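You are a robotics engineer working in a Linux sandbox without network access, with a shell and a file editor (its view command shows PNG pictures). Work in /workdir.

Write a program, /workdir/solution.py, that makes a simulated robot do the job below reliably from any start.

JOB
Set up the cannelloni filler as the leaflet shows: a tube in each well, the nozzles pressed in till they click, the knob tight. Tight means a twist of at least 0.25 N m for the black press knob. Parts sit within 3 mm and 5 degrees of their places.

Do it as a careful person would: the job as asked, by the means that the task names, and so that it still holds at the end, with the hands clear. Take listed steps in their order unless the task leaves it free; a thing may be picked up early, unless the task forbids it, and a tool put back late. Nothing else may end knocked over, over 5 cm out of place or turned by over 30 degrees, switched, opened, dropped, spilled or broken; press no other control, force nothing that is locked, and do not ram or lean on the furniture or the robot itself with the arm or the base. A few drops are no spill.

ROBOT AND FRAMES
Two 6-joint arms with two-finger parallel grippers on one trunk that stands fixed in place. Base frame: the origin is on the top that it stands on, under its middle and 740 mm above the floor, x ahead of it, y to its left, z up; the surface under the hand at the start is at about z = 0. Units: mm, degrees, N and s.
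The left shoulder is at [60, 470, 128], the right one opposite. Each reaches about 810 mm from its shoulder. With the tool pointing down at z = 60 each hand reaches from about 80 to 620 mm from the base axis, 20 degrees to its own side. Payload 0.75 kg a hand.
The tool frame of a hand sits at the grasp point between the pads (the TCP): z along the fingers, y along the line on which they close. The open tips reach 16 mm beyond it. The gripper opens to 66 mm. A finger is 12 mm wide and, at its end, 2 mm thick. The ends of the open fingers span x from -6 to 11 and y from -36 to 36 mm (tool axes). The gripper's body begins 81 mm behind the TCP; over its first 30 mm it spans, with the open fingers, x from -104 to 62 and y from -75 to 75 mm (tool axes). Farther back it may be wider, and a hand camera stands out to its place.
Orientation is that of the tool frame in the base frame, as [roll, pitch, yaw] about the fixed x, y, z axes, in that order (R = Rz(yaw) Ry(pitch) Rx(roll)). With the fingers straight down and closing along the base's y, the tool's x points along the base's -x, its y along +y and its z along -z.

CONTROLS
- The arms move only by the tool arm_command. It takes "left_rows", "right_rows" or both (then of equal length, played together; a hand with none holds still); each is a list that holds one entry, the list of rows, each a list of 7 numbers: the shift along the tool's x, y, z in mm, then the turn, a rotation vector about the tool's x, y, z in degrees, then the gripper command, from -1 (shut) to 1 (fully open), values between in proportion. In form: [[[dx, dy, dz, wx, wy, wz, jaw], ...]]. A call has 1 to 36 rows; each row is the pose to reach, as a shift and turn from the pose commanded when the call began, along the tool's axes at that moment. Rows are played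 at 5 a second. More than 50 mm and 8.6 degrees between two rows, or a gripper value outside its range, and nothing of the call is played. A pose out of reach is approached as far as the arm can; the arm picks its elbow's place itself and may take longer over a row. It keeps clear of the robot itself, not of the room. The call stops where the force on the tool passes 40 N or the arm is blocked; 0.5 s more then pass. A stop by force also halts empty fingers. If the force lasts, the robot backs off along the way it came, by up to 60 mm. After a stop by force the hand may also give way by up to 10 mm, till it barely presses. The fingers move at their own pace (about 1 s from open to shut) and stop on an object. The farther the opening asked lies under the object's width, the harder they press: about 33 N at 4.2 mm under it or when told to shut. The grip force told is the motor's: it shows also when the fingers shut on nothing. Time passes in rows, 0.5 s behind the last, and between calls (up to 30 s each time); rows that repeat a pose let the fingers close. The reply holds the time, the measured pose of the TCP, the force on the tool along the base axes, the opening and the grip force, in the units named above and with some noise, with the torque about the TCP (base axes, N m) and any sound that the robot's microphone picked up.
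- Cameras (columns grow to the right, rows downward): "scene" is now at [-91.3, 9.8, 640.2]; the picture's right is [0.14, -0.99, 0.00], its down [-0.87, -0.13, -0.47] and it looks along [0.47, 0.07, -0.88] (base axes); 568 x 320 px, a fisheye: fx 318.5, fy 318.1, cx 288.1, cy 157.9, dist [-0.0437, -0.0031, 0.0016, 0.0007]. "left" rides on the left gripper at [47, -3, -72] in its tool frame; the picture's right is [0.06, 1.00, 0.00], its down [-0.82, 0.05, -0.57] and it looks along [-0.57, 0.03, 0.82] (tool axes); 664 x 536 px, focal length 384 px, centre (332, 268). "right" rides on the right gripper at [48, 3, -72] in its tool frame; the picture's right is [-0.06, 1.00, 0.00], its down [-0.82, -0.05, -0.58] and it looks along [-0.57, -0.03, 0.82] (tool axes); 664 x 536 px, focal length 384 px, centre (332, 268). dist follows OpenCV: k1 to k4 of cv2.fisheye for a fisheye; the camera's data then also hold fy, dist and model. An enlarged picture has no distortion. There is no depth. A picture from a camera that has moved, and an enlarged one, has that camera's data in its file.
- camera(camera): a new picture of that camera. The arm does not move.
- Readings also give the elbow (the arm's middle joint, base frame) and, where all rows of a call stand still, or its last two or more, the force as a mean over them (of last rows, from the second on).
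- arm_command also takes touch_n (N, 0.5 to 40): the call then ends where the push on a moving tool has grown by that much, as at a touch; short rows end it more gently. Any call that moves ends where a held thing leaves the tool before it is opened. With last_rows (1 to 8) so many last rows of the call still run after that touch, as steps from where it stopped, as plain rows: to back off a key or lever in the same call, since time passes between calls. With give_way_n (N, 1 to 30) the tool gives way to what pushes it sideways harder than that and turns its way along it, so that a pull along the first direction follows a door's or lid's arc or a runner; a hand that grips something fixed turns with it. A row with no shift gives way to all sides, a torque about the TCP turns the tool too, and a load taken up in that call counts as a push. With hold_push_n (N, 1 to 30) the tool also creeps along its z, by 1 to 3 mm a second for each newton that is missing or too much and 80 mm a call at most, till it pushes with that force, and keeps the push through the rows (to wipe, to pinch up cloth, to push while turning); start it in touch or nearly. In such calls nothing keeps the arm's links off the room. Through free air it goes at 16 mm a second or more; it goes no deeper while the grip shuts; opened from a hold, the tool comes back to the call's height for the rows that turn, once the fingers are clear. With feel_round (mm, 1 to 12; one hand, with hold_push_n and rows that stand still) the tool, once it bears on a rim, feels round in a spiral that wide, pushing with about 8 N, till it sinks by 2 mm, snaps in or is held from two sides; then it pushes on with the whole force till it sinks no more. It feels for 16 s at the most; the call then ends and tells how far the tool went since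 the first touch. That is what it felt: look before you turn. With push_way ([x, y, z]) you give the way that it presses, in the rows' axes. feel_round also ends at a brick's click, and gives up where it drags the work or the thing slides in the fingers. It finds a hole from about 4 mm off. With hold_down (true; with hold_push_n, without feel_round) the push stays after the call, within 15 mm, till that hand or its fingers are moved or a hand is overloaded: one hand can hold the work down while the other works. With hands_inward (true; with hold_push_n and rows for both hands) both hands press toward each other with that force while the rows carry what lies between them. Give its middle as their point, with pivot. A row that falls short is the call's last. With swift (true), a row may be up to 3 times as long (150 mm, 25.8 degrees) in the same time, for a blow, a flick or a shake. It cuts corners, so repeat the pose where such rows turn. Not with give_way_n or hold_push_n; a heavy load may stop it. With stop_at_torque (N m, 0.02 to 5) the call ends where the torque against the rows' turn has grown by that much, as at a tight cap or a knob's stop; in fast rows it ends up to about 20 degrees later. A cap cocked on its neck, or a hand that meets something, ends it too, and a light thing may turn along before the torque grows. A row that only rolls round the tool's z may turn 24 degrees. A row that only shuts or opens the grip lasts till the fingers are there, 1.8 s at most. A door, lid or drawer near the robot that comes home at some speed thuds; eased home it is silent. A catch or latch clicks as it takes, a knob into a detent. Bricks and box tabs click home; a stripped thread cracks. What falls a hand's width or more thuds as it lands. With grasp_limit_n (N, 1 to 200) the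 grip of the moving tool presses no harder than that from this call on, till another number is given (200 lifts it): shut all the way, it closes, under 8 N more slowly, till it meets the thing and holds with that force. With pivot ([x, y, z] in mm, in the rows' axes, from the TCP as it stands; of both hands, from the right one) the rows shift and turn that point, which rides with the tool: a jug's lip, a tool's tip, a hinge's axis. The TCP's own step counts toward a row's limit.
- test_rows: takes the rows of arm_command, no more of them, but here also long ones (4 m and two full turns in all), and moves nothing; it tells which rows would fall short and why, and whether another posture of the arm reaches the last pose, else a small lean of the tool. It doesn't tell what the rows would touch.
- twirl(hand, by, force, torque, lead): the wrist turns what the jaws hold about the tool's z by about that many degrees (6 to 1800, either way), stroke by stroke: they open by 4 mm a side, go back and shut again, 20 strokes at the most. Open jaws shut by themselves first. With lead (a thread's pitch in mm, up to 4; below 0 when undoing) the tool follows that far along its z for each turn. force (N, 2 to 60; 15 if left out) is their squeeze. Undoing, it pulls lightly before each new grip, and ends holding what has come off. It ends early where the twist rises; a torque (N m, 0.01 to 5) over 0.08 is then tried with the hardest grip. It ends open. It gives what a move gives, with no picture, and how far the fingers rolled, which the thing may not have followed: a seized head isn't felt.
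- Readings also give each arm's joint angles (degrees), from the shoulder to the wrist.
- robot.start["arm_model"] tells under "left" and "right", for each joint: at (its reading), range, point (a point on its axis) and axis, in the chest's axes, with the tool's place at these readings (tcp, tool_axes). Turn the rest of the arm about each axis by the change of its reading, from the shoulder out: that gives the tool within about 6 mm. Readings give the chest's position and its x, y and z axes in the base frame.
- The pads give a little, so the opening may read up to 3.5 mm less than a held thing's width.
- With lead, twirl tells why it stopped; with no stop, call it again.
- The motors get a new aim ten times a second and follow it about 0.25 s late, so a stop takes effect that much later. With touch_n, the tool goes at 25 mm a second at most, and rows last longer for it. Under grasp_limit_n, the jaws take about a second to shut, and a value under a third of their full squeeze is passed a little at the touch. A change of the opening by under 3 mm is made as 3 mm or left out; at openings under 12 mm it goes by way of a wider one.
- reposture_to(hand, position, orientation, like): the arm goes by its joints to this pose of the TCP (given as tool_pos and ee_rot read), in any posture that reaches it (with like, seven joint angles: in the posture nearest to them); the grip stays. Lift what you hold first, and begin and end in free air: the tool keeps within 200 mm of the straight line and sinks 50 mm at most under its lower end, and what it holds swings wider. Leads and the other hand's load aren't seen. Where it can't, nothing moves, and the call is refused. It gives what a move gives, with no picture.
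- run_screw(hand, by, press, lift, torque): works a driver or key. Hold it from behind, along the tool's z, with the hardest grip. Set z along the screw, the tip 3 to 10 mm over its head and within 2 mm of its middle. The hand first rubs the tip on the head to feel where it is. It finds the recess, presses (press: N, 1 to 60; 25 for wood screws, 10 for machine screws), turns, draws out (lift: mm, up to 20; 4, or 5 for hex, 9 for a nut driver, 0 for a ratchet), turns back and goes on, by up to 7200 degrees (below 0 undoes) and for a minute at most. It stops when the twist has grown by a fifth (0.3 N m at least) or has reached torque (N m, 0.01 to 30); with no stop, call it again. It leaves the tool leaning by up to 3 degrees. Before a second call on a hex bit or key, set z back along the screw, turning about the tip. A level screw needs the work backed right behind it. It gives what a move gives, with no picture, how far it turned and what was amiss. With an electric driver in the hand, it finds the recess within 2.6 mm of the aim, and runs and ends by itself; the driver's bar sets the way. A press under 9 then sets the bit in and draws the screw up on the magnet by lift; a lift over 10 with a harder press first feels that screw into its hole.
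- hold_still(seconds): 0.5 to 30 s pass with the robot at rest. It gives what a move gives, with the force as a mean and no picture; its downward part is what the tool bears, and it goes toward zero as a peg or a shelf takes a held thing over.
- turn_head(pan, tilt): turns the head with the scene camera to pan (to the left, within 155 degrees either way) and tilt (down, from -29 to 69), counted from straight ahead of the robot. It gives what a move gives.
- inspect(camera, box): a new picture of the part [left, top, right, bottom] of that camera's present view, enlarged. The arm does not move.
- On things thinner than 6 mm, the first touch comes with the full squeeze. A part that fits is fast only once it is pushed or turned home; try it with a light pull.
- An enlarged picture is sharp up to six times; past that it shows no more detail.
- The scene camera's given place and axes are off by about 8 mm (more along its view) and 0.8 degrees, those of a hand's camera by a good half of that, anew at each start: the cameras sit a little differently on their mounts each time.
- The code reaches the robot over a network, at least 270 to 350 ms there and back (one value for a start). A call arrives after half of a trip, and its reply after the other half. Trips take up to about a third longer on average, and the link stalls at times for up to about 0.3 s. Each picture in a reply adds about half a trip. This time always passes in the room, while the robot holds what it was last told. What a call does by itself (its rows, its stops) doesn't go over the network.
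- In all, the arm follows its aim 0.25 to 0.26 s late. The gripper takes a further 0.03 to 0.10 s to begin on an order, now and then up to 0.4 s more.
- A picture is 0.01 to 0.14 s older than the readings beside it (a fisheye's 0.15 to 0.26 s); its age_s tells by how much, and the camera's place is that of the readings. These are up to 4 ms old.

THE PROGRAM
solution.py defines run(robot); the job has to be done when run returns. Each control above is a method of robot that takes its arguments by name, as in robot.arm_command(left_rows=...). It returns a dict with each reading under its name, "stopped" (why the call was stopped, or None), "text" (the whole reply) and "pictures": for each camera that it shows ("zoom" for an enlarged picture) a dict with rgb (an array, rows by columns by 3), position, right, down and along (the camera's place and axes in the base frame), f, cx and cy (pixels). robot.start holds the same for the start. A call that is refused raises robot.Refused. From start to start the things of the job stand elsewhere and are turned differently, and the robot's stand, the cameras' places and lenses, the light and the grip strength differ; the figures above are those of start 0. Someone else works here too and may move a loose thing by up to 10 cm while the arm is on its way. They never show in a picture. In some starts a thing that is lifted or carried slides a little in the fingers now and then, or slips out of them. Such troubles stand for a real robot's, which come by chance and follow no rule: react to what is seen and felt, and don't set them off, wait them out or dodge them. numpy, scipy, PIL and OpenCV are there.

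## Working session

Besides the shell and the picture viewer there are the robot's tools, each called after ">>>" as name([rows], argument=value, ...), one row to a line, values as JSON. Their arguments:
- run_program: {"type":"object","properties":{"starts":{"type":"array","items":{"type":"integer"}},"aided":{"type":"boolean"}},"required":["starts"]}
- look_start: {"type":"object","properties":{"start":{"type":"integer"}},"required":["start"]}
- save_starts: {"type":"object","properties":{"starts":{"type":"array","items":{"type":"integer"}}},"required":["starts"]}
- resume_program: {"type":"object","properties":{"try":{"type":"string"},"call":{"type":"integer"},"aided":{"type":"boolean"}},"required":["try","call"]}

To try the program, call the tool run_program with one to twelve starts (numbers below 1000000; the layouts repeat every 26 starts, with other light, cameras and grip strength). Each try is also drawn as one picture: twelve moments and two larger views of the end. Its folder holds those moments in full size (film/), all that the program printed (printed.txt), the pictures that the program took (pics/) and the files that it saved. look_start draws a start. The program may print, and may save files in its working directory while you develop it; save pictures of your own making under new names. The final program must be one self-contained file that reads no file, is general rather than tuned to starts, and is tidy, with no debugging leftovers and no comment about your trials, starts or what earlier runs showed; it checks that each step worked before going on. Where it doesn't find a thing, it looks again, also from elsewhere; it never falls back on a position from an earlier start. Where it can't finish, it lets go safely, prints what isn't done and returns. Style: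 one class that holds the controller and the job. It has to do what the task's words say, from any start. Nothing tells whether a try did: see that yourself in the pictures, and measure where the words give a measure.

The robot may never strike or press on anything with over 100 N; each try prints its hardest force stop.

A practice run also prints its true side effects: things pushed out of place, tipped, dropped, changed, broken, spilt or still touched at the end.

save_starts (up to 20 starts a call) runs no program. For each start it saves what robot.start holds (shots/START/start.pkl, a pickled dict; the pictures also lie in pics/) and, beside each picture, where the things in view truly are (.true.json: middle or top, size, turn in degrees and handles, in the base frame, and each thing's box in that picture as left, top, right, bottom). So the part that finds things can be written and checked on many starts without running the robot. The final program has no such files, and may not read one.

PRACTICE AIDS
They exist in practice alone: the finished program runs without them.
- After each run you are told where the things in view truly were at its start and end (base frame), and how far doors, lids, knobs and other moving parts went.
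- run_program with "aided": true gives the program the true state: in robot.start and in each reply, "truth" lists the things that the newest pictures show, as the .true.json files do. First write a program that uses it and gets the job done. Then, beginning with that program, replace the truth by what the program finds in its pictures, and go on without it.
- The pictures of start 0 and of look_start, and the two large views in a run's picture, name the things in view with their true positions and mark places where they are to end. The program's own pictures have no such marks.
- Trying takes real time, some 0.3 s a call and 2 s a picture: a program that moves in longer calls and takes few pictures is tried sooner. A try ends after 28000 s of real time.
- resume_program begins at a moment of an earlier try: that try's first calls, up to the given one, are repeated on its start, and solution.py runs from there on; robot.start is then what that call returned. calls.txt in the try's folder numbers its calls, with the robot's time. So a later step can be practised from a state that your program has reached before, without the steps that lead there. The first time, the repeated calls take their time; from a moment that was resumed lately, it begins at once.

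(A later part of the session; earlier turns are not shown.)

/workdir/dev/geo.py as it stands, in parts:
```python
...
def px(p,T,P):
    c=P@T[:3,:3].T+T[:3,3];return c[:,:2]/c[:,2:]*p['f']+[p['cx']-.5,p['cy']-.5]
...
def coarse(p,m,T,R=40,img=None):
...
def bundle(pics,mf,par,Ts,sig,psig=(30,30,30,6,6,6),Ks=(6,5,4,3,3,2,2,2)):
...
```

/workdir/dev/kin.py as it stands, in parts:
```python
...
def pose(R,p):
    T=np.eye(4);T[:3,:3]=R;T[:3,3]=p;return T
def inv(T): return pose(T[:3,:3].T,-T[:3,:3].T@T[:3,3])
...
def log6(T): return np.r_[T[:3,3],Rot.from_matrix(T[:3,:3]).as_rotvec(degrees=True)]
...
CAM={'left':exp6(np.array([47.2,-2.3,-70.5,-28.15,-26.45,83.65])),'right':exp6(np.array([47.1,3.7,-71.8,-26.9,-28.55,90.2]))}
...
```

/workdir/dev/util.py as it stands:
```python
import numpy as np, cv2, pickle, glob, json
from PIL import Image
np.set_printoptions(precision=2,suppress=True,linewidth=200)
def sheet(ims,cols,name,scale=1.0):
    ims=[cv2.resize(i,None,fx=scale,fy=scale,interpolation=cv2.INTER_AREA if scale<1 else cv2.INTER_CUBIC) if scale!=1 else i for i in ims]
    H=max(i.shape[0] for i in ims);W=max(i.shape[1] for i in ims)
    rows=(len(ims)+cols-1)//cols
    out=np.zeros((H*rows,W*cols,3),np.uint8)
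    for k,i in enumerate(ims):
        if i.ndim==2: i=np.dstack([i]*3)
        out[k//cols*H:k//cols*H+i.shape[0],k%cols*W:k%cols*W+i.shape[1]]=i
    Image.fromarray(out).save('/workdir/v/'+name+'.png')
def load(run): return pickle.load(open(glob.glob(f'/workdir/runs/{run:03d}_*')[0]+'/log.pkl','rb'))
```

>>> run_program(starts=[0,1,2,3,4,5,6,7,8,9,10,11], aided=true)

```text
start 0: the program ran to its end; ended at 12 s after 9 calls; force stops 0; side effects: none; picture: runs/009_start0/film.png
truly, at the start (base frame, mm): cannelloni tube middle [188.0, 134.0, 45.0], turned 156.0 degrees; cannelloni tube middle [390.0, 163.0, 45.0], turned -98.0 degrees; cannelloni tube middle [125.0, 296.0, 45.0], turned -52.0 degrees; cannelloni tube middle [295.0, 418.0, 45.0], turned -144.0 degrees; cannelloni tube middle [296.0, 527.0, 45.0], turned 85.0 degrees; cannelloni tube middle [188.0, 242.0, 45.0], turned 108.0 degrees; black spacer sleeve middle [163.0, -34.0, 48.0], turned 61.0 degrees; white nozzle disc middle [412.0, 295.0, 15.0], turned -95.0 degrees; clear barrel middle [286.0, -401.0, 28.0], turned 29.0 degrees; blue piston middle [435.0, -215.0, 20.0], turned -89.0 degrees; red nozzle middle [108.0, -78.0, 10.0], turned 87.0 degrees; red nozzle middle [486.0, -81.0, 10.0], turned -120.0 degrees; red nozzle middle [483.0, -431.0, 10.0], turned 107.0 degrees; red nozzle middle [554.0, -361.0, 10.0], turned -42.0 degrees; red nozzle middle [303.0, -271.0, 10.0], turned -156.0 degrees; red nozzle middle [181.0, -185.0, 10.0], turned -56.0 degrees
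truly, at the end (base frame, mm): cannelloni tube middle [188.0, 134.0, 45.0], turned 156.0 degrees; cannelloni tube middle [390.0, 163.0, 45.0], turned -98.0 degrees; cannelloni tube middle [125.0, 296.0, 45.0], turned -52.0 degrees; cannelloni tube middle [295.0, 418.0, 45.0], turned -144.0 degrees; cannelloni tube middle [296.0, 527.0, 45.0], turned 85.0 degrees; cannelloni tube middle [188.0, 242.0, 45.0], turned 108.0 degrees; black spacer sleeve middle [163.0, -34.0, 48.0], turned 61.0 degrees; white nozzle disc middle [412.0, 295.0, 15.0], turned -95.0 degrees; clear barrel middle [286.0, -401.0, 28.0], turned 29.0 degrees; blue piston middle [435.0, -215.0, 20.0], turned -89.0 degrees; red nozzle middle [108.0, -78.0, 10.0], turned 87.0 degrees; red nozzle middle [486.0, -81.0, 10.0], turned -120.0 degrees; red nozzle middle [483.0, -431.0, 10.0], turned 107.0 degrees; red nozzle middle [554.0, -361.0, 10.0], turned -42.0 degrees; red nozzle middle [303.0, -271.0, 10.0], turned -156.0 degrees; red nozzle middle [181.0, -185.0, 10.0], turned -56.0 degrees
left [53. 21. 64. -0. 96. 53.] [336. 105. 217.]
right [42. 11. 78.  0. 92. 42.] [ 368. -195.  217.]

start 1: the program ran to its end; ended at 12 s after 9 calls; force stops 0; side effects: none; picture: runs/009_start1/film.png
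truly, at the start (base frame, mm): cannelloni tube middle [79.0, -54.0, 45.0], turned 173.0 degrees; cannelloni tube middle [312.0, 338.0, 45.0], turned -42.0 degrees; cannelloni tube middle [156.0, 302.0, 45.0], turned -57.0 degrees; cannelloni tube middle [461.0, 287.0, 45.0], turned -176.0 degrees; cannelloni tube middle [255.0, 75.0, 45.0], turned -121.0 degrees; cannelloni tube middle [283.0, 155.0, 45.0], turned -162.0 degrees; black spacer sleeve middle [467.0, -11.0, 48.0], turned 44.0 degrees; white nozzle disc middle [418.0, 157.0, 15.0], turned -90.0 degrees; clear barrel middle [303.0, -600.0, 28.0], turned 115.0 degrees; blue piston middle [413.0, -285.0, 20.0], turned -157.0 degrees; red nozzle middle [164.0, 10.0, 10.0], turned 86.0 degrees; red nozzle middle [162.0, -381.0, 10.0], turned 85.0 degrees; red nozzle middle [80.0, -199.0, 10.0], turned -80.0 degrees; red nozzle middle [356.0, -413.0, 10.0], turned 116.0 degrees; red nozzle middle [131.0, -136.0, 10.0], turned 156.0 degrees; red nozzle middle [136.0, -203.0, 10.0], turned -64.0 degrees
truly, at the end (base frame, mm): cannelloni tube middle [79.0, -54.0, 45.0], turned 173.0 degrees; cannelloni tube middle [312.0, 338.0, 45.0], turned -42.0 degrees; cannelloni tube middle [156.0, 302.0, 45.0], turned -57.0 degrees; cannelloni tube middle [461.0, 287.0, 45.0], turned -176.0 degrees; cannelloni tube middle [255.0, 75.0, 45.0], turned -121.0 degrees; cannelloni tube middle [283.0, 155.0, 45.0], turned -162.0 degrees; black spacer sleeve middle [467.0, -11.0, 48.0], turned 44.0 degrees; white nozzle disc middle [418.0, 157.0, 15.0], turned -90.0 degrees; clear barrel middle [303.0, -600.0, 28.0], turned 115.0 degrees; blue piston middle [413.0, -285.0, 20.0], turned -157.0 degrees; red nozzle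 middle [164.0, 10.0, 10.0], turned 86.0 degrees; red nozzle middle [162.0, -381.0, 10.0], turned 85.0 degrees; red nozzle middle [80.0, -199.0, 10.0], turned -80.0 degrees; red nozzle middle [356.0, -413.0, 10.0], turned 116.0 degrees; red nozzle middle [131.0, -136.0, 10.0], turned 156.0 degrees; red nozzle middle [136.0, -203.0, 10.0], turned -64.0 degrees
left [ 61.  26.  46.   0. 110.  61.] [282.  62. 269.]
right [39.  2. 90.  0. 89. 39.] [ 343. -238.  218.]

start 2: the program ran to its end; ended at 12 s after 9 calls; force stops 0; side effects: none; picture: runs/009_start2/film.png
truly, at the start (base frame, mm): cannelloni tube middle [421.0, 455.0, 45.0], turned -173.0 degrees; cannelloni tube middle [187.0, 211.0, 45.0], turned -168.0 degrees; cannelloni tube middle [360.0, 436.0, 45.0], turned 127.0 degrees; cannelloni tube middle [268.0, 380.0, 45.0], turned 0.0 degrees; cannelloni tube middle [278.0, 536.0, 45.0], turned -109.0 degrees; cannelloni tube middle [280.0, 180.0, 45.0], turned 109.0 degrees; black spacer sleeve middle [486.0, 53.0, 48.0], turned 136.0 degrees; white nozzle disc middle [471.0, 255.0, 15.0], turned -82.0 degrees; blue piston middle [441.0, -236.0, 20.0], turned -85.0 degrees; red nozzle middle [107.0, 11.0, 10.0], turned 170.0 degrees; red nozzle middle [194.0, -41.0, 10.0], turned -30.0 degrees; red nozzle middle [156.0, 64.0, 10.0], turned -66.0 degrees; red nozzle middle [150.0, -113.0, 10.0], turned -2.0 degrees; red nozzle middle [463.0, -114.0, 10.0], turned 68.0 degrees; red nozzle middle [97.0, -192.0, 10.0], turned 11.0 degrees; black press knob middle [112.0, -248.0, 10.0], turned 4.0 degrees
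truly, at the end (base frame, mm): cannelloni tube middle [421.0, 455.0, 45.0], turned -173.0 degrees; cannelloni tube middle [187.0, 211.0, 45.0], turned -168.0 degrees; cannelloni tube middle [360.0, 436.0, 45.0], turned 127.0 degrees; cannelloni tube middle [268.0, 380.0, 45.0], turned 0.0 degrees; cannelloni tube middle [278.0, 536.0, 45.0], turned -109.0 degrees; cannelloni tube middle [280.0, 180.0, 45.0], turned 109.0 degrees; black spacer sleeve middle [486.0, 53.0, 48.0], turned 136.0 degrees; white nozzle disc middle [471.0, 255.0, 15.0], turned -82.0 degrees; clear barrel middle [446.0, -450.0, 28.0], turned -125.0 degrees; blue piston middle [441.0, -236.0, 20.0], turned -85.0 degrees; red nozzle middle [107.0, 11.0, 10.0], turned 170.0 degrees; red nozzle middle [194.0, -41.0, 10.0], turned -30.0 degrees; red nozzle middle [156.0, 64.0, 10.0], turned -66.0 degrees; red nozzle middle [150.0, -113.0, 10.0], turned -2.0 degrees; red nozzle middle [463.0, -114.0, 10.0], turned 68.0 degrees; red nozzle middle [97.0, -192.0, 10.0], turned 11.0 degrees
left [ 49.  -2.  73.  -0. 109.  49.] [278. 220. 324.]
right [ 56.  44.  23.  -0. 114.  56.] [352. -32. 216.]

start 3: the program ran to its end; ended at 12 s after 9 calls; force stops 0; side effects: none; picture: runs/009_start3/film.png
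truly, at the start (base frame, mm): cannelloni tube middle [297.0, 184.0, 45.0], turned -29.0 degrees; cannelloni tube middle [487.0, 285.0, 45.0], turned 92.0 degrees; cannelloni tube middle [153.0, 366.0, 45.0], turned -111.0 degrees; cannelloni tube middle [208.0, 269.0, 45.0], turned -135.0 degrees; cannelloni tube middle [375.0, 354.0, 45.0], turned 83.0 degrees; cannelloni tube middle [191.0, 49.0, 45.0], turned 81.0 degrees; black spacer sleeve middle [227.0, 189.0, 48.0], turned -63.0 degrees; white nozzle disc middle [425.0, 149.0, 15.0], turned -85.0 degrees; clear barrel middle [271.0, -490.0, 28.0], turned -70.0 degrees; blue piston middle [409.0, -282.0, 20.0], turned -89.0 degrees; red nozzle middle [142.0, -204.0, 10.0], turned 167.0 degrees; red nozzle middle [515.0, -459.0, 10.0], turned 50.0 degrees; red nozzle middle [162.0, -286.0, 10.0], turned 167.0 degrees; red nozzle middle [477.0, 12.0, 10.0], turned 43.0 degrees; red nozzle middle [295.0, 67.0, 10.0], turned 83.0 degrees; red nozzle middle [543.0, -342.0, 10.0], turned -85.0 degrees
truly, at the end (base frame, mm): cannelloni tube middle [297.0, 184.0, 45.0], turned -29.0 degrees; cannelloni tube middle [487.0, 285.0, 45.0], turned 92.0 degrees; cannelloni tube middle [153.0, 366.0, 45.0], turned -111.0 degrees; cannelloni tube middle [208.0, 269.0, 45.0], turned -135.0 degrees; cannelloni tube middle [375.0, 354.0, 45.0], turned 83.0 degrees; cannelloni tube middle [191.0, 49.0, 45.0], turned 81.0 degrees; black spacer sleeve middle [227.0, 189.0, 48.0], turned -63.0 degrees; white nozzle disc middle [425.0, 149.0, 15.0], turned -85.0 degrees; clear barrel middle [271.0, -490.0, 28.0], turned -70.0 degrees; blue piston middle [409.0, -282.0, 20.0], turned -89.0 degrees; red nozzle middle [142.0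, -204.0, 10.0], turned 167.0 degrees; red nozzle middle [515.0, -459.0, 10.0], turned 50.0 degrees; red nozzle middle [162.0, -286.0, 10.0], turned 167.0 degrees; red nozzle middle [477.0, 12.0, 10.0], turned 43.0 degrees; red nozzle middle [295.0, 67.0, 10.0], turned 83.0 degrees; red nozzle middle [543.0, -342.0, 10.0], turned -85.0 degrees
left [ 55.  35.  41.  -0. 106.  55.] [348.  53. 216.]
right [ 50.   7.  75.  -0. 100.  50.] [ 308. -173.  266.]

start 4: the program ran to its end; ended at 12 s after 9 calls; force stops 0; side effects: none; picture: runs/009_start4/film.png
truly, at the start (base frame, mm): cannelloni tube middle [128.0, 173.0, 45.0], turned -30.0 degrees; cannelloni tube middle [397.0, 416.0, 45.0], turned 9.0 degrees; cannelloni tube middle [191.0, 478.0, 45.0], turned 30.0 degrees; cannelloni tube middle [216.0, 388.0, 45.0], turned 91.0 degrees; cannelloni tube middle [447.0, 135.0, 45.0], turned 174.0 degrees; cannelloni tube middle [194.0, 229.0, 45.0], turned -132.0 degrees; black spacer sleeve middle [265.0, 400.0, 48.0], turned -96.0 degrees; white nozzle disc middle [445.0, 245.0, 15.0], turned -90.0 degrees; clear barrel middle [295.0, -464.0, 28.0], turned -41.0 degrees; blue piston middle [431.0, -262.0, 20.0], turned -74.0 degrees; red nozzle middle [177.0, 130.0, 10.0], turned -107.0 degrees; red nozzle middle [135.0, -184.0, 10.0], turned -95.0 degrees; red nozzle middle [386.0, -126.0, 10.0], turned -98.0 degrees; red nozzle middle [157.0, -107.0, 10.0], turned -55.0 degrees; red nozzle middle [459.0, 51.0, 10.0], turned 149.0 degrees; red nozzle middle [500.0, -57.0, 10.0], turned 98.0 degrees
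truly, at the end (base frame, mm): cannelloni tube middle [128.0, 173.0, 45.0], turned -30.0 degrees; cannelloni tube middle [397.0, 416.0, 45.0], turned 9.0 degrees; cannelloni tube middle [191.0, 478.0, 45.0], turned 30.0 degrees; cannelloni tube middle [216.0, 388.0, 45.0], turned 91.0 degrees; cannelloni tube middle [447.0, 135.0, 45.0], turned 174.0 degrees; cannelloni tube middle [194.0, 229.0, 45.0], turned -132.0 degrees; black spacer sleeve middle [265.0, 400.0, 48.0], turned -96.0 degrees; white nozzle disc middle [445.0, 245.0, 15.0], turned -90.0 degrees; clear barrel middle [295.0, -464.0, 28.0], turned -41.0 degrees; blue piston middle [431.0, -262.0, 20.0], turned -74.0 degrees; red nozzle middle [177.0, 130.0, 10.0], turned -107.0 degrees; red nozzle middle [135.0, -184.0, 10.0], turned -95.0 degrees; red nozzle middle [386.0, -126.0, 10.0], turned -98.0 degrees; red nozzle middle [157.0, -107.0, 10.0], turned -55.0 degrees; red nozzle middle [459.0, 51.0, 10.0], turned 149.0 degrees; red nozzle middle [500.0, -57.0, 10.0], turned 98.0 degrees
left [40.  4. 87.  0. 90. 40.] [348. 229. 218.]
right [ 62.  27.  45.   0. 109.  61.] [283. -54. 261.]

start 5: the program ran to its end; ended at 11 s after 9 calls; force stops 0; side effects: none; picture: runs/009_start5/film.png
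truly, at the start (base frame, mm): cannelloni tube middle [308.0, 113.0, 45.0], turned 180.0 degrees; cannelloni tube middle [166.0, 31.0, 45.0], turned -140.0 degrees; cannelloni tube middle [177.0, -53.0, 45.0], turned -126.0 degrees; cannelloni tube middle [216.0, 121.0, 45.0], turned -170.0 degrees; cannelloni tube middle [402.0, 308.0, 45.0], turned 1.0 degrees; cannelloni tube middle [144.0, 161.0, 45.0], turned -41.0 degrees; black spacer sleeve middle [502.0, 308.0, 48.0], turned 63.0 degrees; white nozzle disc middle [421.0, 172.0, 15.0], turned -92.0 degrees; clear barrel middle [430.0, -573.0, 28.0], turned 74.0 degrees; blue piston middle [412.0, -295.0, 20.0], turned -66.0 degrees; red nozzle middle [79.0, -320.0, 10.0], turned 126.0 degrees; red nozzle middle [93.0, -260.0, 10.0], turned -129.0 degrees; red nozzle middle [172.0, -153.0, 10.0], turned -35.0 degrees; red nozzle middle [387.0, 38.0, 10.0], turned -13.0 degrees; red nozzle middle [145.0, -317.0, 10.0], turned 100.0 degrees; red nozzle middle [154.0, -229.0, 10.0], turned 148.0 degrees
truly, at the end (base frame, mm): cannelloni tube middle [308.0, 113.0, 45.0], turned 180.0 degrees; cannelloni tube middle [166.0, 31.0, 45.0], turned -140.0 degrees; cannelloni tube middle [177.0, -53.0, 45.0], turned -126.0 degrees; cannelloni tube middle [216.0, 121.0, 45.0], turned -170.0 degrees; cannelloni tube middle [402.0, 308.0, 45.0], turned 1.0 degrees; cannelloni tube middle [144.0, 161.0, 45.0], turned -41.0 degrees; black spacer sleeve middle [502.0, 308.0, 48.0], turned 63.0 degrees; white nozzle disc middle [421.0, 172.0, 15.0], turned -92.0 degrees; clear barrel middle [430.0, -573.0, 28.0], turned 74.0 degrees; blue piston middle [412.0, -295.0, 20.0], turned -66.0 degrees; red nozzle middle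 [79.0, -320.0, 10.0], turned 126.0 degrees; red nozzle middle [93.0, -260.0, 10.0], turned -129.0 degrees; red nozzle middle [172.0, -153.0, 10.0], turned -35.0 degrees; red nozzle middle [387.0, 38.0, 10.0], turned -13.0 degrees; red nozzle middle [145.0, -317.0, 10.0], turned 100.0 degrees; red nozzle middle [154.0, -229.0, 10.0], turned 148.0 degrees
left [52. 18. 68. -0. 95. 52.] [332. 118. 217.]
right [50.  7. 79. -0. 95. 50.] [ 310. -169.  241.]

start 6: the program ran to its end; ended at 12 s after 9 calls; force stops 0; side effects: none; picture: runs/009_start6/film.png
truly, at the start (base frame, mm): cannelloni tube middle [245.0, 228.0, 45.0], turned -26.0 degrees; cannelloni tube middle [115.0, -116.0, 45.0], turned 5.0 degrees; cannelloni tube middle [249.0, 293.0, 45.0], turned -150.0 degrees; cannelloni tube middle [378.0, 56.0, 45.0], turned 100.0 degrees; cannelloni tube middle [299.0, 114.0, 45.0], turned -50.0 degrees; cannelloni tube middle [490.0, -4.0, 45.0], turned 131.0 degrees; black spacer sleeve middle [418.0, 125.0, 48.0], turned -109.0 degrees; white nozzle disc middle [492.0, 279.0, 15.0], turned -7.0 degrees; clear barrel middle [320.0, -525.0, 28.0], turned -163.0 degrees; blue piston middle [443.0, -277.0, 20.0], turned 77.0 degrees; red nozzle middle [85.0, -247.0, 10.0], turned -164.0 degrees; red nozzle middle [259.0, 48.0, 10.0], turned -26.0 degrees; red nozzle middle [189.0, -114.0, 10.0], turned -172.0 degrees; red nozzle middle [463.0, -104.0, 10.0], turned 148.0 degrees; red nozzle middle [136.0, -332.0, 10.0], turned -161.0 degrees; red nozzle middle [469.0, -442.0, 10.0], turned 31.0 degrees
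truly, at the end (base frame, mm): cannelloni tube middle [245.0, 228.0, 45.0], turned -26.0 degrees; cannelloni tube middle [115.0, -116.0, 45.0], turned 5.0 degrees; cannelloni tube middle [249.0, 293.0, 45.0], turned -150.0 degrees; cannelloni tube middle [378.0, 56.0, 45.0], turned 100.0 degrees; cannelloni tube middle [299.0, 114.0, 45.0], turned -50.0 degrees; cannelloni tube middle [490.0, -4.0, 45.0], turned 131.0 degrees; black spacer sleeve middle [418.0, 125.0, 48.0], turned -109.0 degrees; white nozzle disc middle [492.0, 279.0, 15.0], turned -7.0 degrees; clear barrel middle [320.0, -525.0, 28.0], turned -163.0 degrees; blue piston middle [443.0, -277.0, 20.0], turned 77.0 degrees; red nozzle middle [85.0, -247.0, 10.0], turned -164.0 degrees; red nozzle middle [259.0, 48.0, 10.0], turned -26.0 degrees; red nozzle middle [189.0, -114.0, 10.0], turned -172.0 degrees; red nozzle middle [463.0, -104.0, 10.0], turned 148.0 degrees; red nozzle middle [136.0, -332.0, 10.0], turned -161.0 degrees; red nozzle middle [469.0, -442.0, 10.0], turned 31.0 degrees
left [53. 24. 59.  0. 98. 53.] [340.  92. 216.]
right [ 49.   1.  75.  -0. 105.  49.] [ 290. -202.  300.]

start 7: the program ran to its end; ended at 13 s after 9 calls; force stops 0; side effects: none; picture: runs/009_start7/film.png
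truly, at the start (base frame, mm): cannelloni tube middle [370.0, 54.0, 45.0], turned 155.0 degrees; cannelloni tube middle [200.0, 58.0, 45.0], turned -161.0 degrees; cannelloni tube middle [176.0, 325.0, 45.0], turned -84.0 degrees; cannelloni tube middle [214.0, 276.0, 45.0], turned 113.0 degrees; cannelloni tube middle [406.0, 280.0, 45.0], turned -42.0 degrees; cannelloni tube middle [197.0, 225.0, 45.0], turned -160.0 degrees; black spacer sleeve middle [438.0, 106.0, 48.0], turned 65.0 degrees; white nozzle disc middle [560.0, 250.0, 15.0], turned -78.0 degrees; clear barrel middle [341.0, -482.0, 28.0], turned -34.0 degrees; blue piston middle [444.0, -290.0, 20.0], turned -85.0 degrees; red nozzle middle [466.0, -49.0, 10.0], turned -43.0 degrees; red nozzle middle [69.0, -326.0, 10.0], turned 37.0 degrees; red nozzle middle [508.0, -467.0, 10.0], turned 93.0 degrees; red nozzle middle [479.0, -153.0, 10.0], turned 116.0 degrees; red nozzle middle [196.0, -127.0, 10.0], turned 8.0 degrees; red nozzle middle [264.0, 49.0, 10.0], turned 178.0 degrees
truly, at the end (base frame, mm): cannelloni tube middle [370.0, 54.0, 45.0], turned 155.0 degrees; cannelloni tube middle [200.0, 58.0, 45.0], turned -161.0 degrees; cannelloni tube middle [176.0, 325.0, 45.0], turned -84.0 degrees; cannelloni tube middle [214.0, 276.0, 45.0], turned 113.0 degrees; cannelloni tube middle [406.0, 280.0, 45.0], turned -42.0 degrees; cannelloni tube middle [197.0, 225.0, 45.0], turned -160.0 degrees; black spacer sleeve middle [438.0, 106.0, 48.0], turned 65.0 degrees; white nozzle disc middle [560.0, 250.0, 15.0], turned -78.0 degrees; clear barrel middle [341.0, -482.0, 28.0], turned -34.0 degrees; blue piston middle [444.0, -290.0, 20.0], turned -85.0 degrees; red nozzle middle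 [466.0, -49.0, 10.0], turned -43.0 degrees; red nozzle middle [69.0, -326.0, 10.0], turned 37.0 degrees; red nozzle middle [508.0, -467.0, 10.0], turned 93.0 degrees; red nozzle middle [479.0, -153.0, 10.0], turned 116.0 degrees; red nozzle middle [196.0, -127.0, 10.0], turned 8.0 degrees; red nozzle middle [264.0, 49.0, 10.0], turned 178.0 degrees
left [54. 24. 58.  0. 98. 53.] [340.  91. 217.]
right [ 50.   9.  69.  -0. 103.  50.] [ 313. -164.  277.]

start 8: the program ran to its end; ended at 11 s after 9 calls; force stops 0; side effects: none; picture: runs/009_start8/film.png
truly, at the start (base frame, mm): cannelloni tube middle [355.0, 375.0, 45.0], turned 64.0 degrees; cannelloni tube middle [412.0, 474.0, 45.0], turned 98.0 degrees; cannelloni tube middle [44.0, 236.0, 45.0], turned 160.0 degrees; cannelloni tube middle [266.0, 426.0, 45.0], turned 133.0 degrees; cannelloni tube middle [272.0, 140.0, 45.0], turned 142.0 degrees; cannelloni tube middle [455.0, 375.0, 45.0], turned -23.0 degrees; black spacer sleeve middle [272.0, 190.0, 48.0], turned -96.0 degrees; white nozzle disc middle [433.0, 234.0, 15.0], turned -91.0 degrees; clear barrel middle [236.0, -397.0, 28.0], turned 17.0 degrees; blue piston middle [443.0, -174.0, 20.0], turned -91.0 degrees; red nozzle middle [124.0, -31.0, 10.0], turned -172.0 degrees; red nozzle middle [484.0, 14.0, 10.0], turned 76.0 degrees; red nozzle middle [480.0, -293.0, 10.0], turned -7.0 degrees; red nozzle middle [168.0, -126.0, 10.0], turned -67.0 degrees; red nozzle middle [390.0, -298.0, 10.0], turned -110.0 degrees; red nozzle middle [378.0, -383.0, 10.0], turned -161.0 degrees
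truly, at the end (base frame, mm): cannelloni tube middle [355.0, 375.0, 45.0], turned 64.0 degrees; cannelloni tube middle [412.0, 474.0, 45.0], turned 98.0 degrees; cannelloni tube middle [44.0, 236.0, 45.0], turned 160.0 degrees; cannelloni tube middle [266.0, 426.0, 45.0], turned 133.0 degrees; cannelloni tube middle [272.0, 140.0, 45.0], turned 142.0 degrees; cannelloni tube middle [455.0, 375.0, 45.0], turned -23.0 degrees; black spacer sleeve middle [272.0, 190.0, 48.0], turned -96.0 degrees; white nozzle disc middle [433.0, 234.0, 15.0], turned -91.0 degrees; clear barrel middle [236.0, -397.0, 28.0], turned 17.0 degrees; blue piston middle [443.0, -174.0, 20.0], turned -91.0 degrees; red nozzle middle [124.0, -31.0, 10.0], turned -172.0 degrees; red nozzle middle [484.0, 14.0, 10.0], turned 76.0 degrees; red nozzle middle [480.0, -293.0, 10.0], turned -7.0 degrees; red nozzle middle [168.0, -126.0, 10.0], turned -67.0 degrees; red nozzle middle [390.0, -298.0, 10.0], turned -110.0 degrees; red nozzle middle [378.0, -383.0, 10.0], turned -161.0 degrees
left [ 50.   6.  70.   0. 104.  50.] [305. 179. 290.]
right [  0.  -3.  82.  -0. 101.   0.] [ 397. -469.  286.]

start 9: the program ran to its end; ended at 12 s after 9 calls; force stops 0; side effects: none; picture: runs/009_start9/film.png
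truly, at the start (base frame, mm): cannelloni tube middle [149.0, 290.0, 45.0], turned 4.0 degrees; cannelloni tube middle [355.0, 120.0, 45.0], turned 91.0 degrees; cannelloni tube middle [208.0, 383.0, 45.0], turned 158.0 degrees; cannelloni tube middle [74.0, 313.0, 45.0], turned -174.0 degrees; cannelloni tube middle [306.0, 125.0, 45.0], turned 43.0 degrees; cannelloni tube middle [82.0, 12.0, 45.0], turned -153.0 degrees; black spacer sleeve middle [148.0, 146.0, 48.0], turned 107.0 degrees; white nozzle disc middle [407.0, 322.0, 15.0], turned -156.0 degrees; clear barrel middle [251.0, -502.0, 28.0], turned -43.0 degrees; blue piston middle [384.0, -248.0, 20.0], turned -88.0 degrees; red nozzle middle [36.0, -303.0, 10.0], turned -146.0 degrees; red nozzle middle [245.0, -363.0, 10.0], turned -58.0 degrees; red nozzle middle [117.0, -350.0, 10.0], turned -55.0 degrees; red nozzle middle [89.0, -100.0, 10.0], turned -106.0 degrees; red nozzle middle [431.0, -6.0, 10.0], turned -97.0 degrees; red nozzle middle [288.0, -227.0, 10.0], turned -88.0 degrees
truly, at the end (base frame, mm): cannelloni tube middle [149.0, 290.0, 45.0], turned 4.0 degrees; cannelloni tube middle [355.0, 120.0, 45.0], turned 91.0 degrees; cannelloni tube middle [208.0, 383.0, 45.0], turned 158.0 degrees; cannelloni tube middle [74.0, 313.0, 45.0], turned -174.0 degrees; cannelloni tube middle [306.0, 125.0, 45.0], turned 43.0 degrees; cannelloni tube middle [82.0, 12.0, 45.0], turned -153.0 degrees; black spacer sleeve middle [148.0, 146.0, 48.0], turned 107.0 degrees; white nozzle disc middle [407.0, 322.0, 15.0], turned -156.0 degrees; clear barrel middle [251.0, -502.0, 28.0], turned -43.0 degrees; blue piston middle [384.0, -248.0, 20.0], turned -88.0 degrees; red nozzle middle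 [36.0, -303.0, 10.0], turned -146.0 degrees; red nozzle middle [245.0, -363.0, 10.0], turned -58.0 degrees; red nozzle middle [117.0, -350.0, 10.0], turned -55.0 degrees; red nozzle middle [89.0, -100.0, 10.0], turned -106.0 degrees; red nozzle middle [431.0, -6.0, 10.0], turned -97.0 degrees; red nozzle middle [288.0, -227.0, 10.0], turned -88.0 degrees
left [54. 25. 57.  0. 99. 53.] [341.  87. 217.]
right [51. 11. 79.  0. 92. 51.] [ 318. -151.  217.]

start 10: the program ran to its end; ended at 12 s after 9 calls; force stops 0; side effects: none; picture: runs/009_start10/film.png
truly, at the start (base frame, mm): cannelloni tube middle [250.0, 121.0, 45.0], turned 70.0 degrees; cannelloni tube middle [408.0, 51.0, 45.0], turned -21.0 degrees; cannelloni tube middle [387.0, 353.0, 45.0], turned 83.0 degrees; cannelloni tube middle [258.0, 182.0, 45.0], turned 24.0 degrees; cannelloni tube middle [449.0, -20.0, 45.0], turned 12.0 degrees; cannelloni tube middle [110.0, 86.0, 45.0], turned 10.0 degrees; black spacer sleeve middle [167.0, -179.0, 48.0], turned 132.0 degrees; white nozzle disc middle [416.0, 210.0, 15.0], turned 15.0 degrees; clear barrel middle [236.0, -539.0, 28.0], turned 89.0 degrees; blue piston middle [446.0, -273.0, 20.0], turned -96.0 degrees; red nozzle middle [301.0, -409.0, 10.0], turned -47.0 degrees; red nozzle middle [271.0, 33.0, 10.0], turned -9.0 degrees; red nozzle middle [16.0, -249.0, 10.0], turned -111.0 degrees; red nozzle middle [147.0, -251.0, 10.0], turned 140.0 degrees; red nozzle middle [334.0, -254.0, 10.0], turned 114.0 degrees; red nozzle middle [112.0, -128.0, 10.0], turned 171.0 degrees
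truly, at the end (base frame, mm): cannelloni tube middle [250.0, 121.0, 45.0], turned 70.0 degrees; cannelloni tube middle [408.0, 51.0, 45.0], turned -21.0 degrees; cannelloni tube middle [387.0, 353.0, 45.0], turned 83.0 degrees; cannelloni tube middle [258.0, 182.0, 45.0], turned 24.0 degrees; cannelloni tube middle [449.0, -20.0, 45.0], turned 12.0 degrees; cannelloni tube middle [110.0, 86.0, 45.0], turned 10.0 degrees; black spacer sleeve middle [167.0, -179.0, 48.0], turned 132.0 degrees; white nozzle disc middle [416.0, 210.0, 15.0], turned 15.0 degrees; clear barrel middle [236.0, -539.0, 28.0], turned 89.0 degrees; blue piston middle [446.0, -273.0, 20.0], turned -96.0 degrees; red nozzle middle [301.0, -409.0, 10.0], turned -47.0 degrees; red nozzle middle [271.0, 33.0, 10.0], turned -9.0 degrees; red nozzle middle [16.0, -249.0, 10.0], turned -111.0 degrees; red nozzle middle [147.0, -251.0, 10.0], turned 140.0 degrees; red nozzle middle [334.0, -254.0, 10.0], turned 114.0 degrees; red nozzle middle [112.0, -128.0, 10.0], turned 171.0 degrees
left [ 63.  36.  39.   0. 106.  63.] [288.  15. 216.]
right [ 0. -4. 98. -0. 87.  0.] [ 395. -470.  210.]

start 11: the program ran to its end; ended at 11 s after 9 calls; force stops 0; side effects: none; picture: runs/009_start11/film.png
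truly, at the start (base frame, mm): cannelloni tube middle [395.0, 92.0, 45.0], turned 134.0 degrees; cannelloni tube middle [248.0, 336.0, 45.0], turned -177.0 degrees; cannelloni tube middle [84.0, 318.0, 45.0], turned -72.0 degrees; cannelloni tube middle [335.0, 344.0, 45.0], turned -42.0 degrees; cannelloni tube middle [262.0, 159.0, 45.0], turned -154.0 degrees; cannelloni tube middle [71.0, 165.0, 45.0], turned 177.0 degrees; black spacer sleeve middle [128.0, 194.0, 48.0], turned -10.0 degrees; white nozzle disc middle [458.0, 248.0, 15.0], turned -2.0 degrees; clear barrel middle [242.0, -520.0, 28.0], turned 111.0 degrees; blue piston middle [406.0, -271.0, 20.0], turned -97.0 degrees; red nozzle middle [360.0, -488.0, 10.0], turned -173.0 degrees; red nozzle middle [467.0, -112.0, 10.0], turned -52.0 degrees; red nozzle middle [95.0, -285.0, 10.0], turned 81.0 degrees; red nozzle middle [135.0, -47.0, 10.0], turned 155.0 degrees; red nozzle middle [420.0, -557.0, 10.0], turned -115.0 degrees; red nozzle middle [574.0, -361.0, 10.0], turned -32.0 degrees
truly, at the end (base frame, mm): cannelloni tube middle [395.0, 92.0, 45.0], turned 134.0 degrees; cannelloni tube middle [248.0, 336.0, 45.0], turned -177.0 degrees; cannelloni tube middle [84.0, 318.0, 45.0], turned -72.0 degrees; cannelloni tube middle [335.0, 344.0, 45.0], turned -42.0 degrees; cannelloni tube middle [262.0, 159.0, 45.0], turned -154.0 degrees; cannelloni tube middle [71.0, 165.0, 45.0], turned 177.0 degrees; black spacer sleeve middle [128.0, 194.0, 48.0], turned -10.0 degrees; white nozzle disc middle [458.0, 248.0, 15.0], turned -2.0 degrees; clear barrel middle [242.0, -520.0, 28.0], turned 111.0 degrees; blue piston middle [406.0, -271.0, 20.0], turned -97.0 degrees; red nozzle middle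 [360.0, -488.0, 10.0], turned -173.0 degrees; red nozzle middle [467.0, -112.0, 10.0], turned -52.0 degrees; red nozzle middle [95.0, -285.0, 10.0], turned 81.0 degrees; red nozzle middle [135.0, -47.0, 10.0], turned 155.0 degrees; red nozzle middle [420.0, -557.0, 10.0], turned -115.0 degrees; red nozzle middle [574.0, -361.0, 10.0], turned -32.0 degrees
left [ 54.  27.  45.   0. 108.  53.] [341.  88. 256.]
right [-0. -4. 90.  0. 94. -0.] [ 396. -471.  250.]
```

```bash
ls -la --time-style=full-iso /workdir/runs | tail -13; cat /workdir/runs/*_start11/calls.txt
```

```text
drwxr-xr-x  4 agent agent 4096 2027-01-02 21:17:18.588985657 +0000 008_start0
drwxr-xr-x  4 agent agent 4096 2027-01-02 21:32:51.377025000 +0000 009_start0
drwxr-xr-x  4 agent agent 4096 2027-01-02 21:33:22.937026331 +0000 009_start1
drwxr-xr-x  4 agent agent 4096 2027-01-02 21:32:12.021023340 +0000 009_start10
drwxr-xr-x  4 agent agent 4096 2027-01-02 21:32:51.981025026 +0000 009_start11
drwxr-xr-x  4 agent agent 4096 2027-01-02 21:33:19.677026194 +0000 009_start2
drwxr-xr-x  4 agent agent 4096 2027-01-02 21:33:22.973026333 +0000 009_start3
drwxr-xr-x  4 agent agent 4096 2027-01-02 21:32:12.277023351 +0000 009_start4
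drwxr-xr-x  4 agent agent 4096 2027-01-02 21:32:11.261023308 +0000 009_start5
drwxr-xr-x  4 agent agent 4096 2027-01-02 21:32:11.777023330 +0000 009_start6
drwxr-xr-x  4 agent agent 4096 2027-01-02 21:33:22.537026314 +0000 009_start7
drwxr-xr-x  4 agent agent 4096 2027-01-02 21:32:41.993024604 +0000 009_start8
drwxr-xr-x  4 agent agent 4096 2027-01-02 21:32:50.461024962 +0000 009_start9
1 3.3 s arm_command
2 4.3 s reposture_to
3 6.4 s arm_command
4 7.5 s reposture_to
5 9.0 s turn_head
6 9.3 s camera
7 9.8 s inspect
8 10.4 s inspect
9 10.9 s inspect
```

```bash
cd /workdir/dev; cat > t.py <<'E'
from util import *
ims=[]
for s in (1,10):
    L=pickle.load(open(f'/workdir/runs/009_start{s}/log.pkl','rb'));Z=[e['pic'] for e in L if e['kind']=='shot' and e['tag']=='zoom'];ims+=[p['rgb'] for p in Z]
    print([(p['f'],p['cx'],p['cy'],p['rgb'].shape) for p in Z]); print(L[-1]['r'].keys(), L[-1]['r']['text'])
sheet(ims,3,'a')
E
python t.py
```

```text
[(455.3, 565.0, 278.2, (568, 568, 3)), (600.8, 294.1, 278.4, (568, 568, 3)), (468.8, 18.1, 278.1, (568, 568, 3))]
dict_keys(['stopped', 'text', 'time', 'left_tool_pos', 'left_ee_rot', 'left_ft_force', 'left_wrist_torque', 'left_grip_width', 'left_finger_force', 'left_joint angles', 'left_elbow', 'right_tool_pos', 'right_ee_rot', 'right_ft_force', 'right_wrist_torque', 'right_grip_width', 'right_finger_force', 'right_joint angles', 'right_elbow', 'chest position', 'chest axes', 'head pan, tilt', 'truth']) time: 8.1
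left_tool_pos: [381.6, 420.4, 294.1]
left_ee_rot: [179.8, -1.0, -180.0]
left_ft_force: [0.7, -0.5, -0.9]
left_wrist_torque: [-0.11, -0.21, 0.0]
left_grip_width: 65.9
left_finger_force: 0.1
left_joint angles: [8.8, -4.6, 0.0, 82.7, 0.0, 103.0, 8.7]
left_elbow: [95.0, 465.1, 431.8]
right_tool_pos: [379.1, -420.9, 296.1]
right_ee_rot: [180.0, -0.5, 179.9]
right_ft_force: [-4.1, 0.0, -3.3]
right_wrist_torque: [0.08, -0.17, 0.04]
right_grip_width: 65.9
right_finger_force: 0.0
right_joint angles: [8.7, -5.3, 0.0, 83.1, 0.1, 102.8, 8.8]
right_elbow: [91.0, -464.9, 432.0]
chest position: [-0.1, 0.1, 128.1]
chest axes: [[1.0, 0.0, 0.0], [0.0, 1.0, 0.0], [0.0, 0.0, 1.0]]
head pan, tilt: [-0.3, 68.8]
[(455.3, 565.0, 278.2, (568, 568, 3)), (600.8, 294.1, 278.4, (568, 568, 3)), (468.8, 18.1, 278.1, (568, 568, 3))]
dict_keys(['stopped', 'text', 'time', 'left_tool_pos', 'left_ee_rot', 'left_ft_force', 'left_wrist_torque', 'left_grip_width', 'left_finger_force', 'left_joint angles', 'left_elbow', 'right_tool_pos', 'right_ee_rot', 'right_ft_force', 'right_wrist_torque', 'right_grip_width', 'right_finger_force', 'right_joint angles', 'right_elbow', 'chest position', 'chest axes', 'head pan, tilt', 'truth']) time: 8.3
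left_tool_pos: [380.5, 420.2, 296.3]
left_ee_rot: [-180.0, -0.5, 179.9]
left_ft_force: [-1.6, 0.0, -0.6]
left_wrist_torque: [-0.06, -0.16, -0.04]
left_grip_width: 66.0
left_finger_force: 0.1
left_joint angles: [8.8, -5.0, 0.0, 82.7, 0.1, 102.8, 8.7]
left_elbow: [93.0, 465.0, 432.0]
right_tool_pos: [379.3, -419.7, 296.7]
right_ee_rot: [180.0, -0.6, 180.0]
right_ft_force: [-4.0, -1.2, -2.5]
right_wrist_torque: [-0.09, -0.01, -0.01]
right_grip_width: 66.0
right_finger_force: 0.0
right_joint angles: [8.9, -5.2, 0.0, 82.8, 0.1, 103.0, 8.9]
right_elbow: [91.8, -465.0, 432.2]
chest position: [0.1, 0.0, 128.0]
chest axes: [[1.0, 0.0, 0.0], [0.0, 1.0, 0.0], [0.0, 0.0, 1.0]]
head pan, tilt: [-7.4, 53.0]
```

View /workdir/v/a.png

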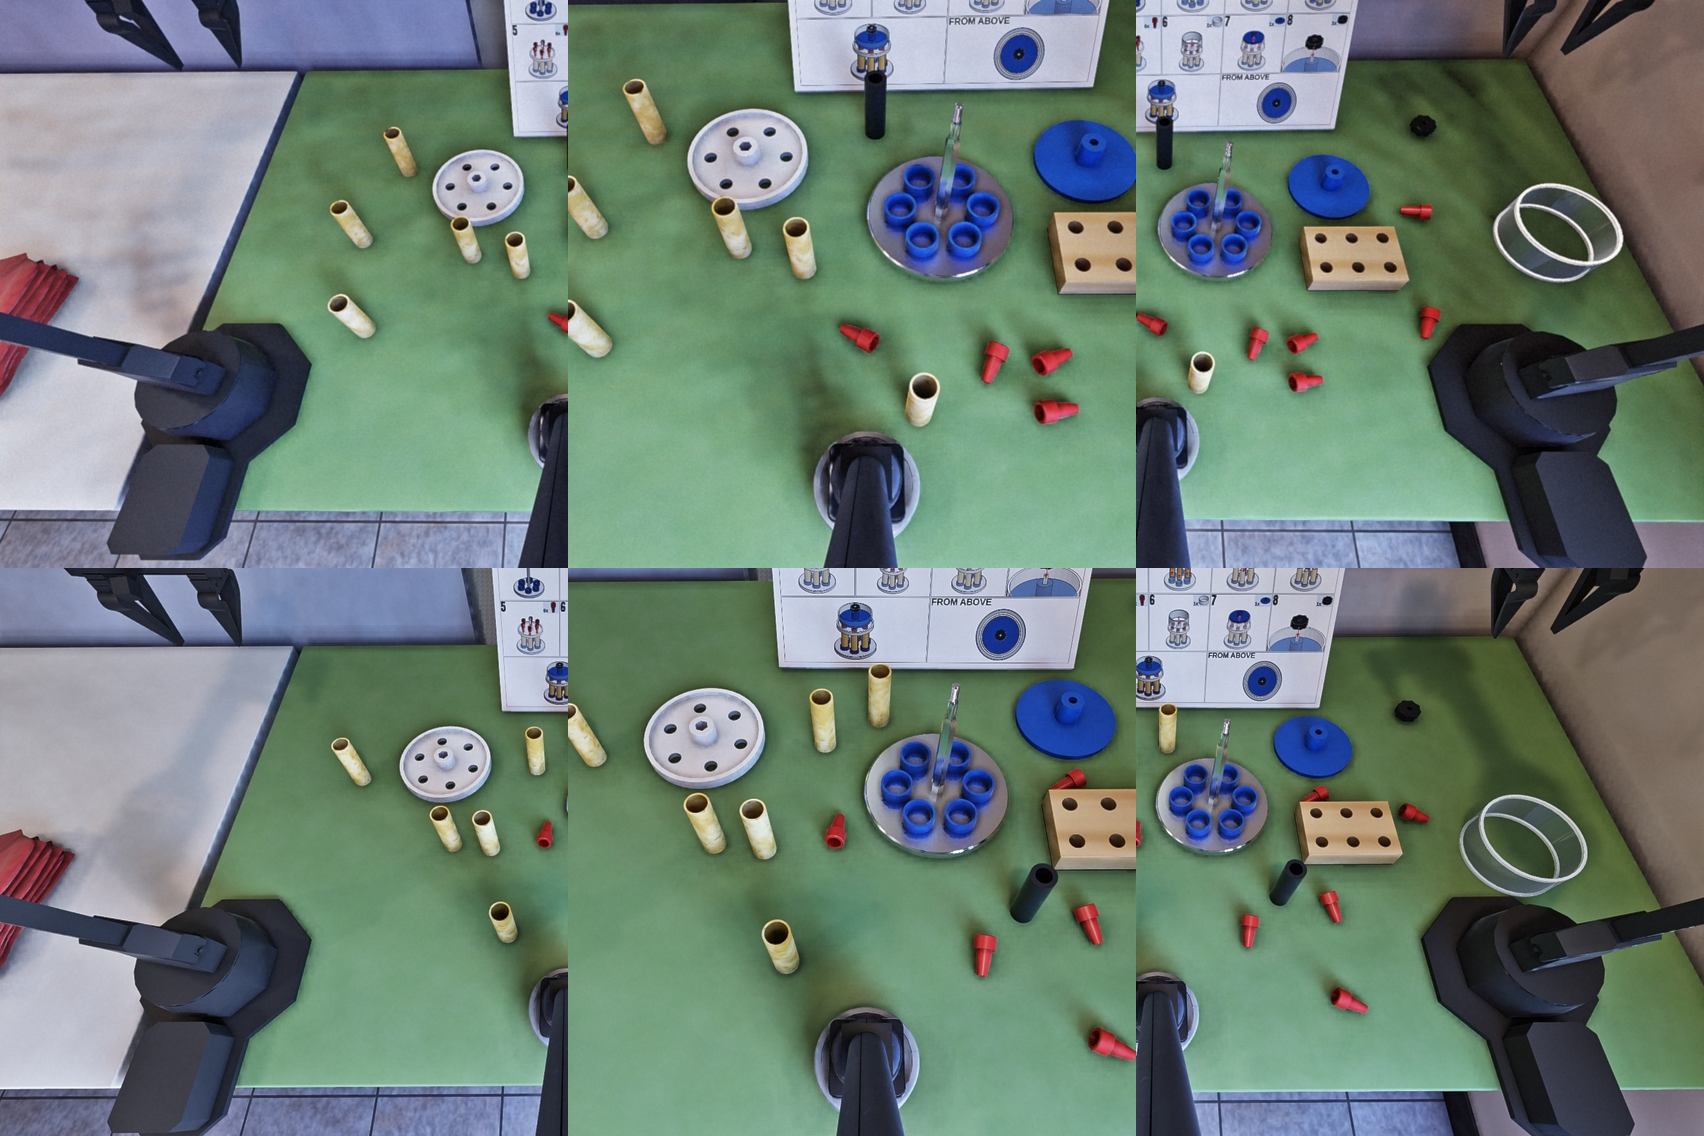

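```bash
cd /workdir/dev; cat > t.py <<'E'
from geo import *
from scipy.spatial import ConvexHull
S={e['tag']:e for e in load(6) if e['kind']=='shot'}
print(list(S))
import fing
V=np.array([(-3,0,17),(7.5,0,17),(-3,2.5,17),(7.5,2.5,17),(-16,3.6,-20),(15,3.6,-20),(-16,18,-20),(15,18,-20)])
V2=np.array([(-16,3.6,-20),(15,3.6,-20),(-16,18,-20),(15,18,-20),(-33,5,-45),(27,5,-40),(-33,26,-45),(27,26,-40),(-33,5,-70),(25,5,-70),(-33,26,-70),(25,26,-70)])
v=np.array([(14.89,17.82,-20),(6.91,1.13,19.1),(2.42,-0.1,16.9),(-2.39,-0.13,16.88),(-15.79,3.62,-20)]).ravel()
p=S['jaw1']['pic'];m=dict(v=v,w=66,solids=[]);best=None
for dz in(-8,-4,0,4,8):
    T0=pose(np.eye(3),[0,0,dz])@inv(CAM['left']);T,sc=coarse(p,m,T0,35)
    c=T[:3,:3]@[0,0,10]+T[:3,3];T0[:3,3]+=c-(T0[:3,:3]@[0,0,10]+T0[:3,3])
    _,T1,st=bundle([p],lambda _:m,[],[T0],[],psig=(5,5,5,.5,.5,.5),Ks=(8,6,4,3,2,2));k=st[0][0]*st[0][1]
    if best is None or k>best[0]: best=(k,T1[0])
T=best[1];print(log6(inv(T)))
ims=[]
for k in('jaw1','jaw0','jaw-0.5'):
    p=S[k]['pic'];w=S[k]['r']['left_grip_width'];im=(255*(p['rgb']/255.)**.55).astype(np.uint8)
    for s in(-1,1):
        for A,c in((V,(255,0,0)),(V2[:8],(255,255,0))):
            u=px(p,T,A*[1,s,1]+[0,s*w/2,0]);cv2.polylines(im,[cv2.convexHull(u.astype(np.int32))],True,c,1)
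    ims.append(im)
sheet(ims,3,'a',.85)
E
python t.py
```

```text
['disc1_wide', 'disc1', 'disc2_wide', 'disc2', 'tube_wide', 'tube', 'base_side_wide', 'base_side', 'rod', 'rod_top', 'piston_wide', 'piston', 'barrel_wide', 'barrel', 'knob_wide', 'knob', 'nozzle1_wide', 'nozzle1', 'nozzle2_wide', 'nozzle2', 'sleeve_wide', 'sleeve', 'jaw1', 'jaw0.5', 'jaw0', 'jaw-0.5', 'jaw-1', 'hand0', 'hand90', 'hand180']
[ 50.43  -1.85 -73.24 -28.19 -26.37  82.92]
```

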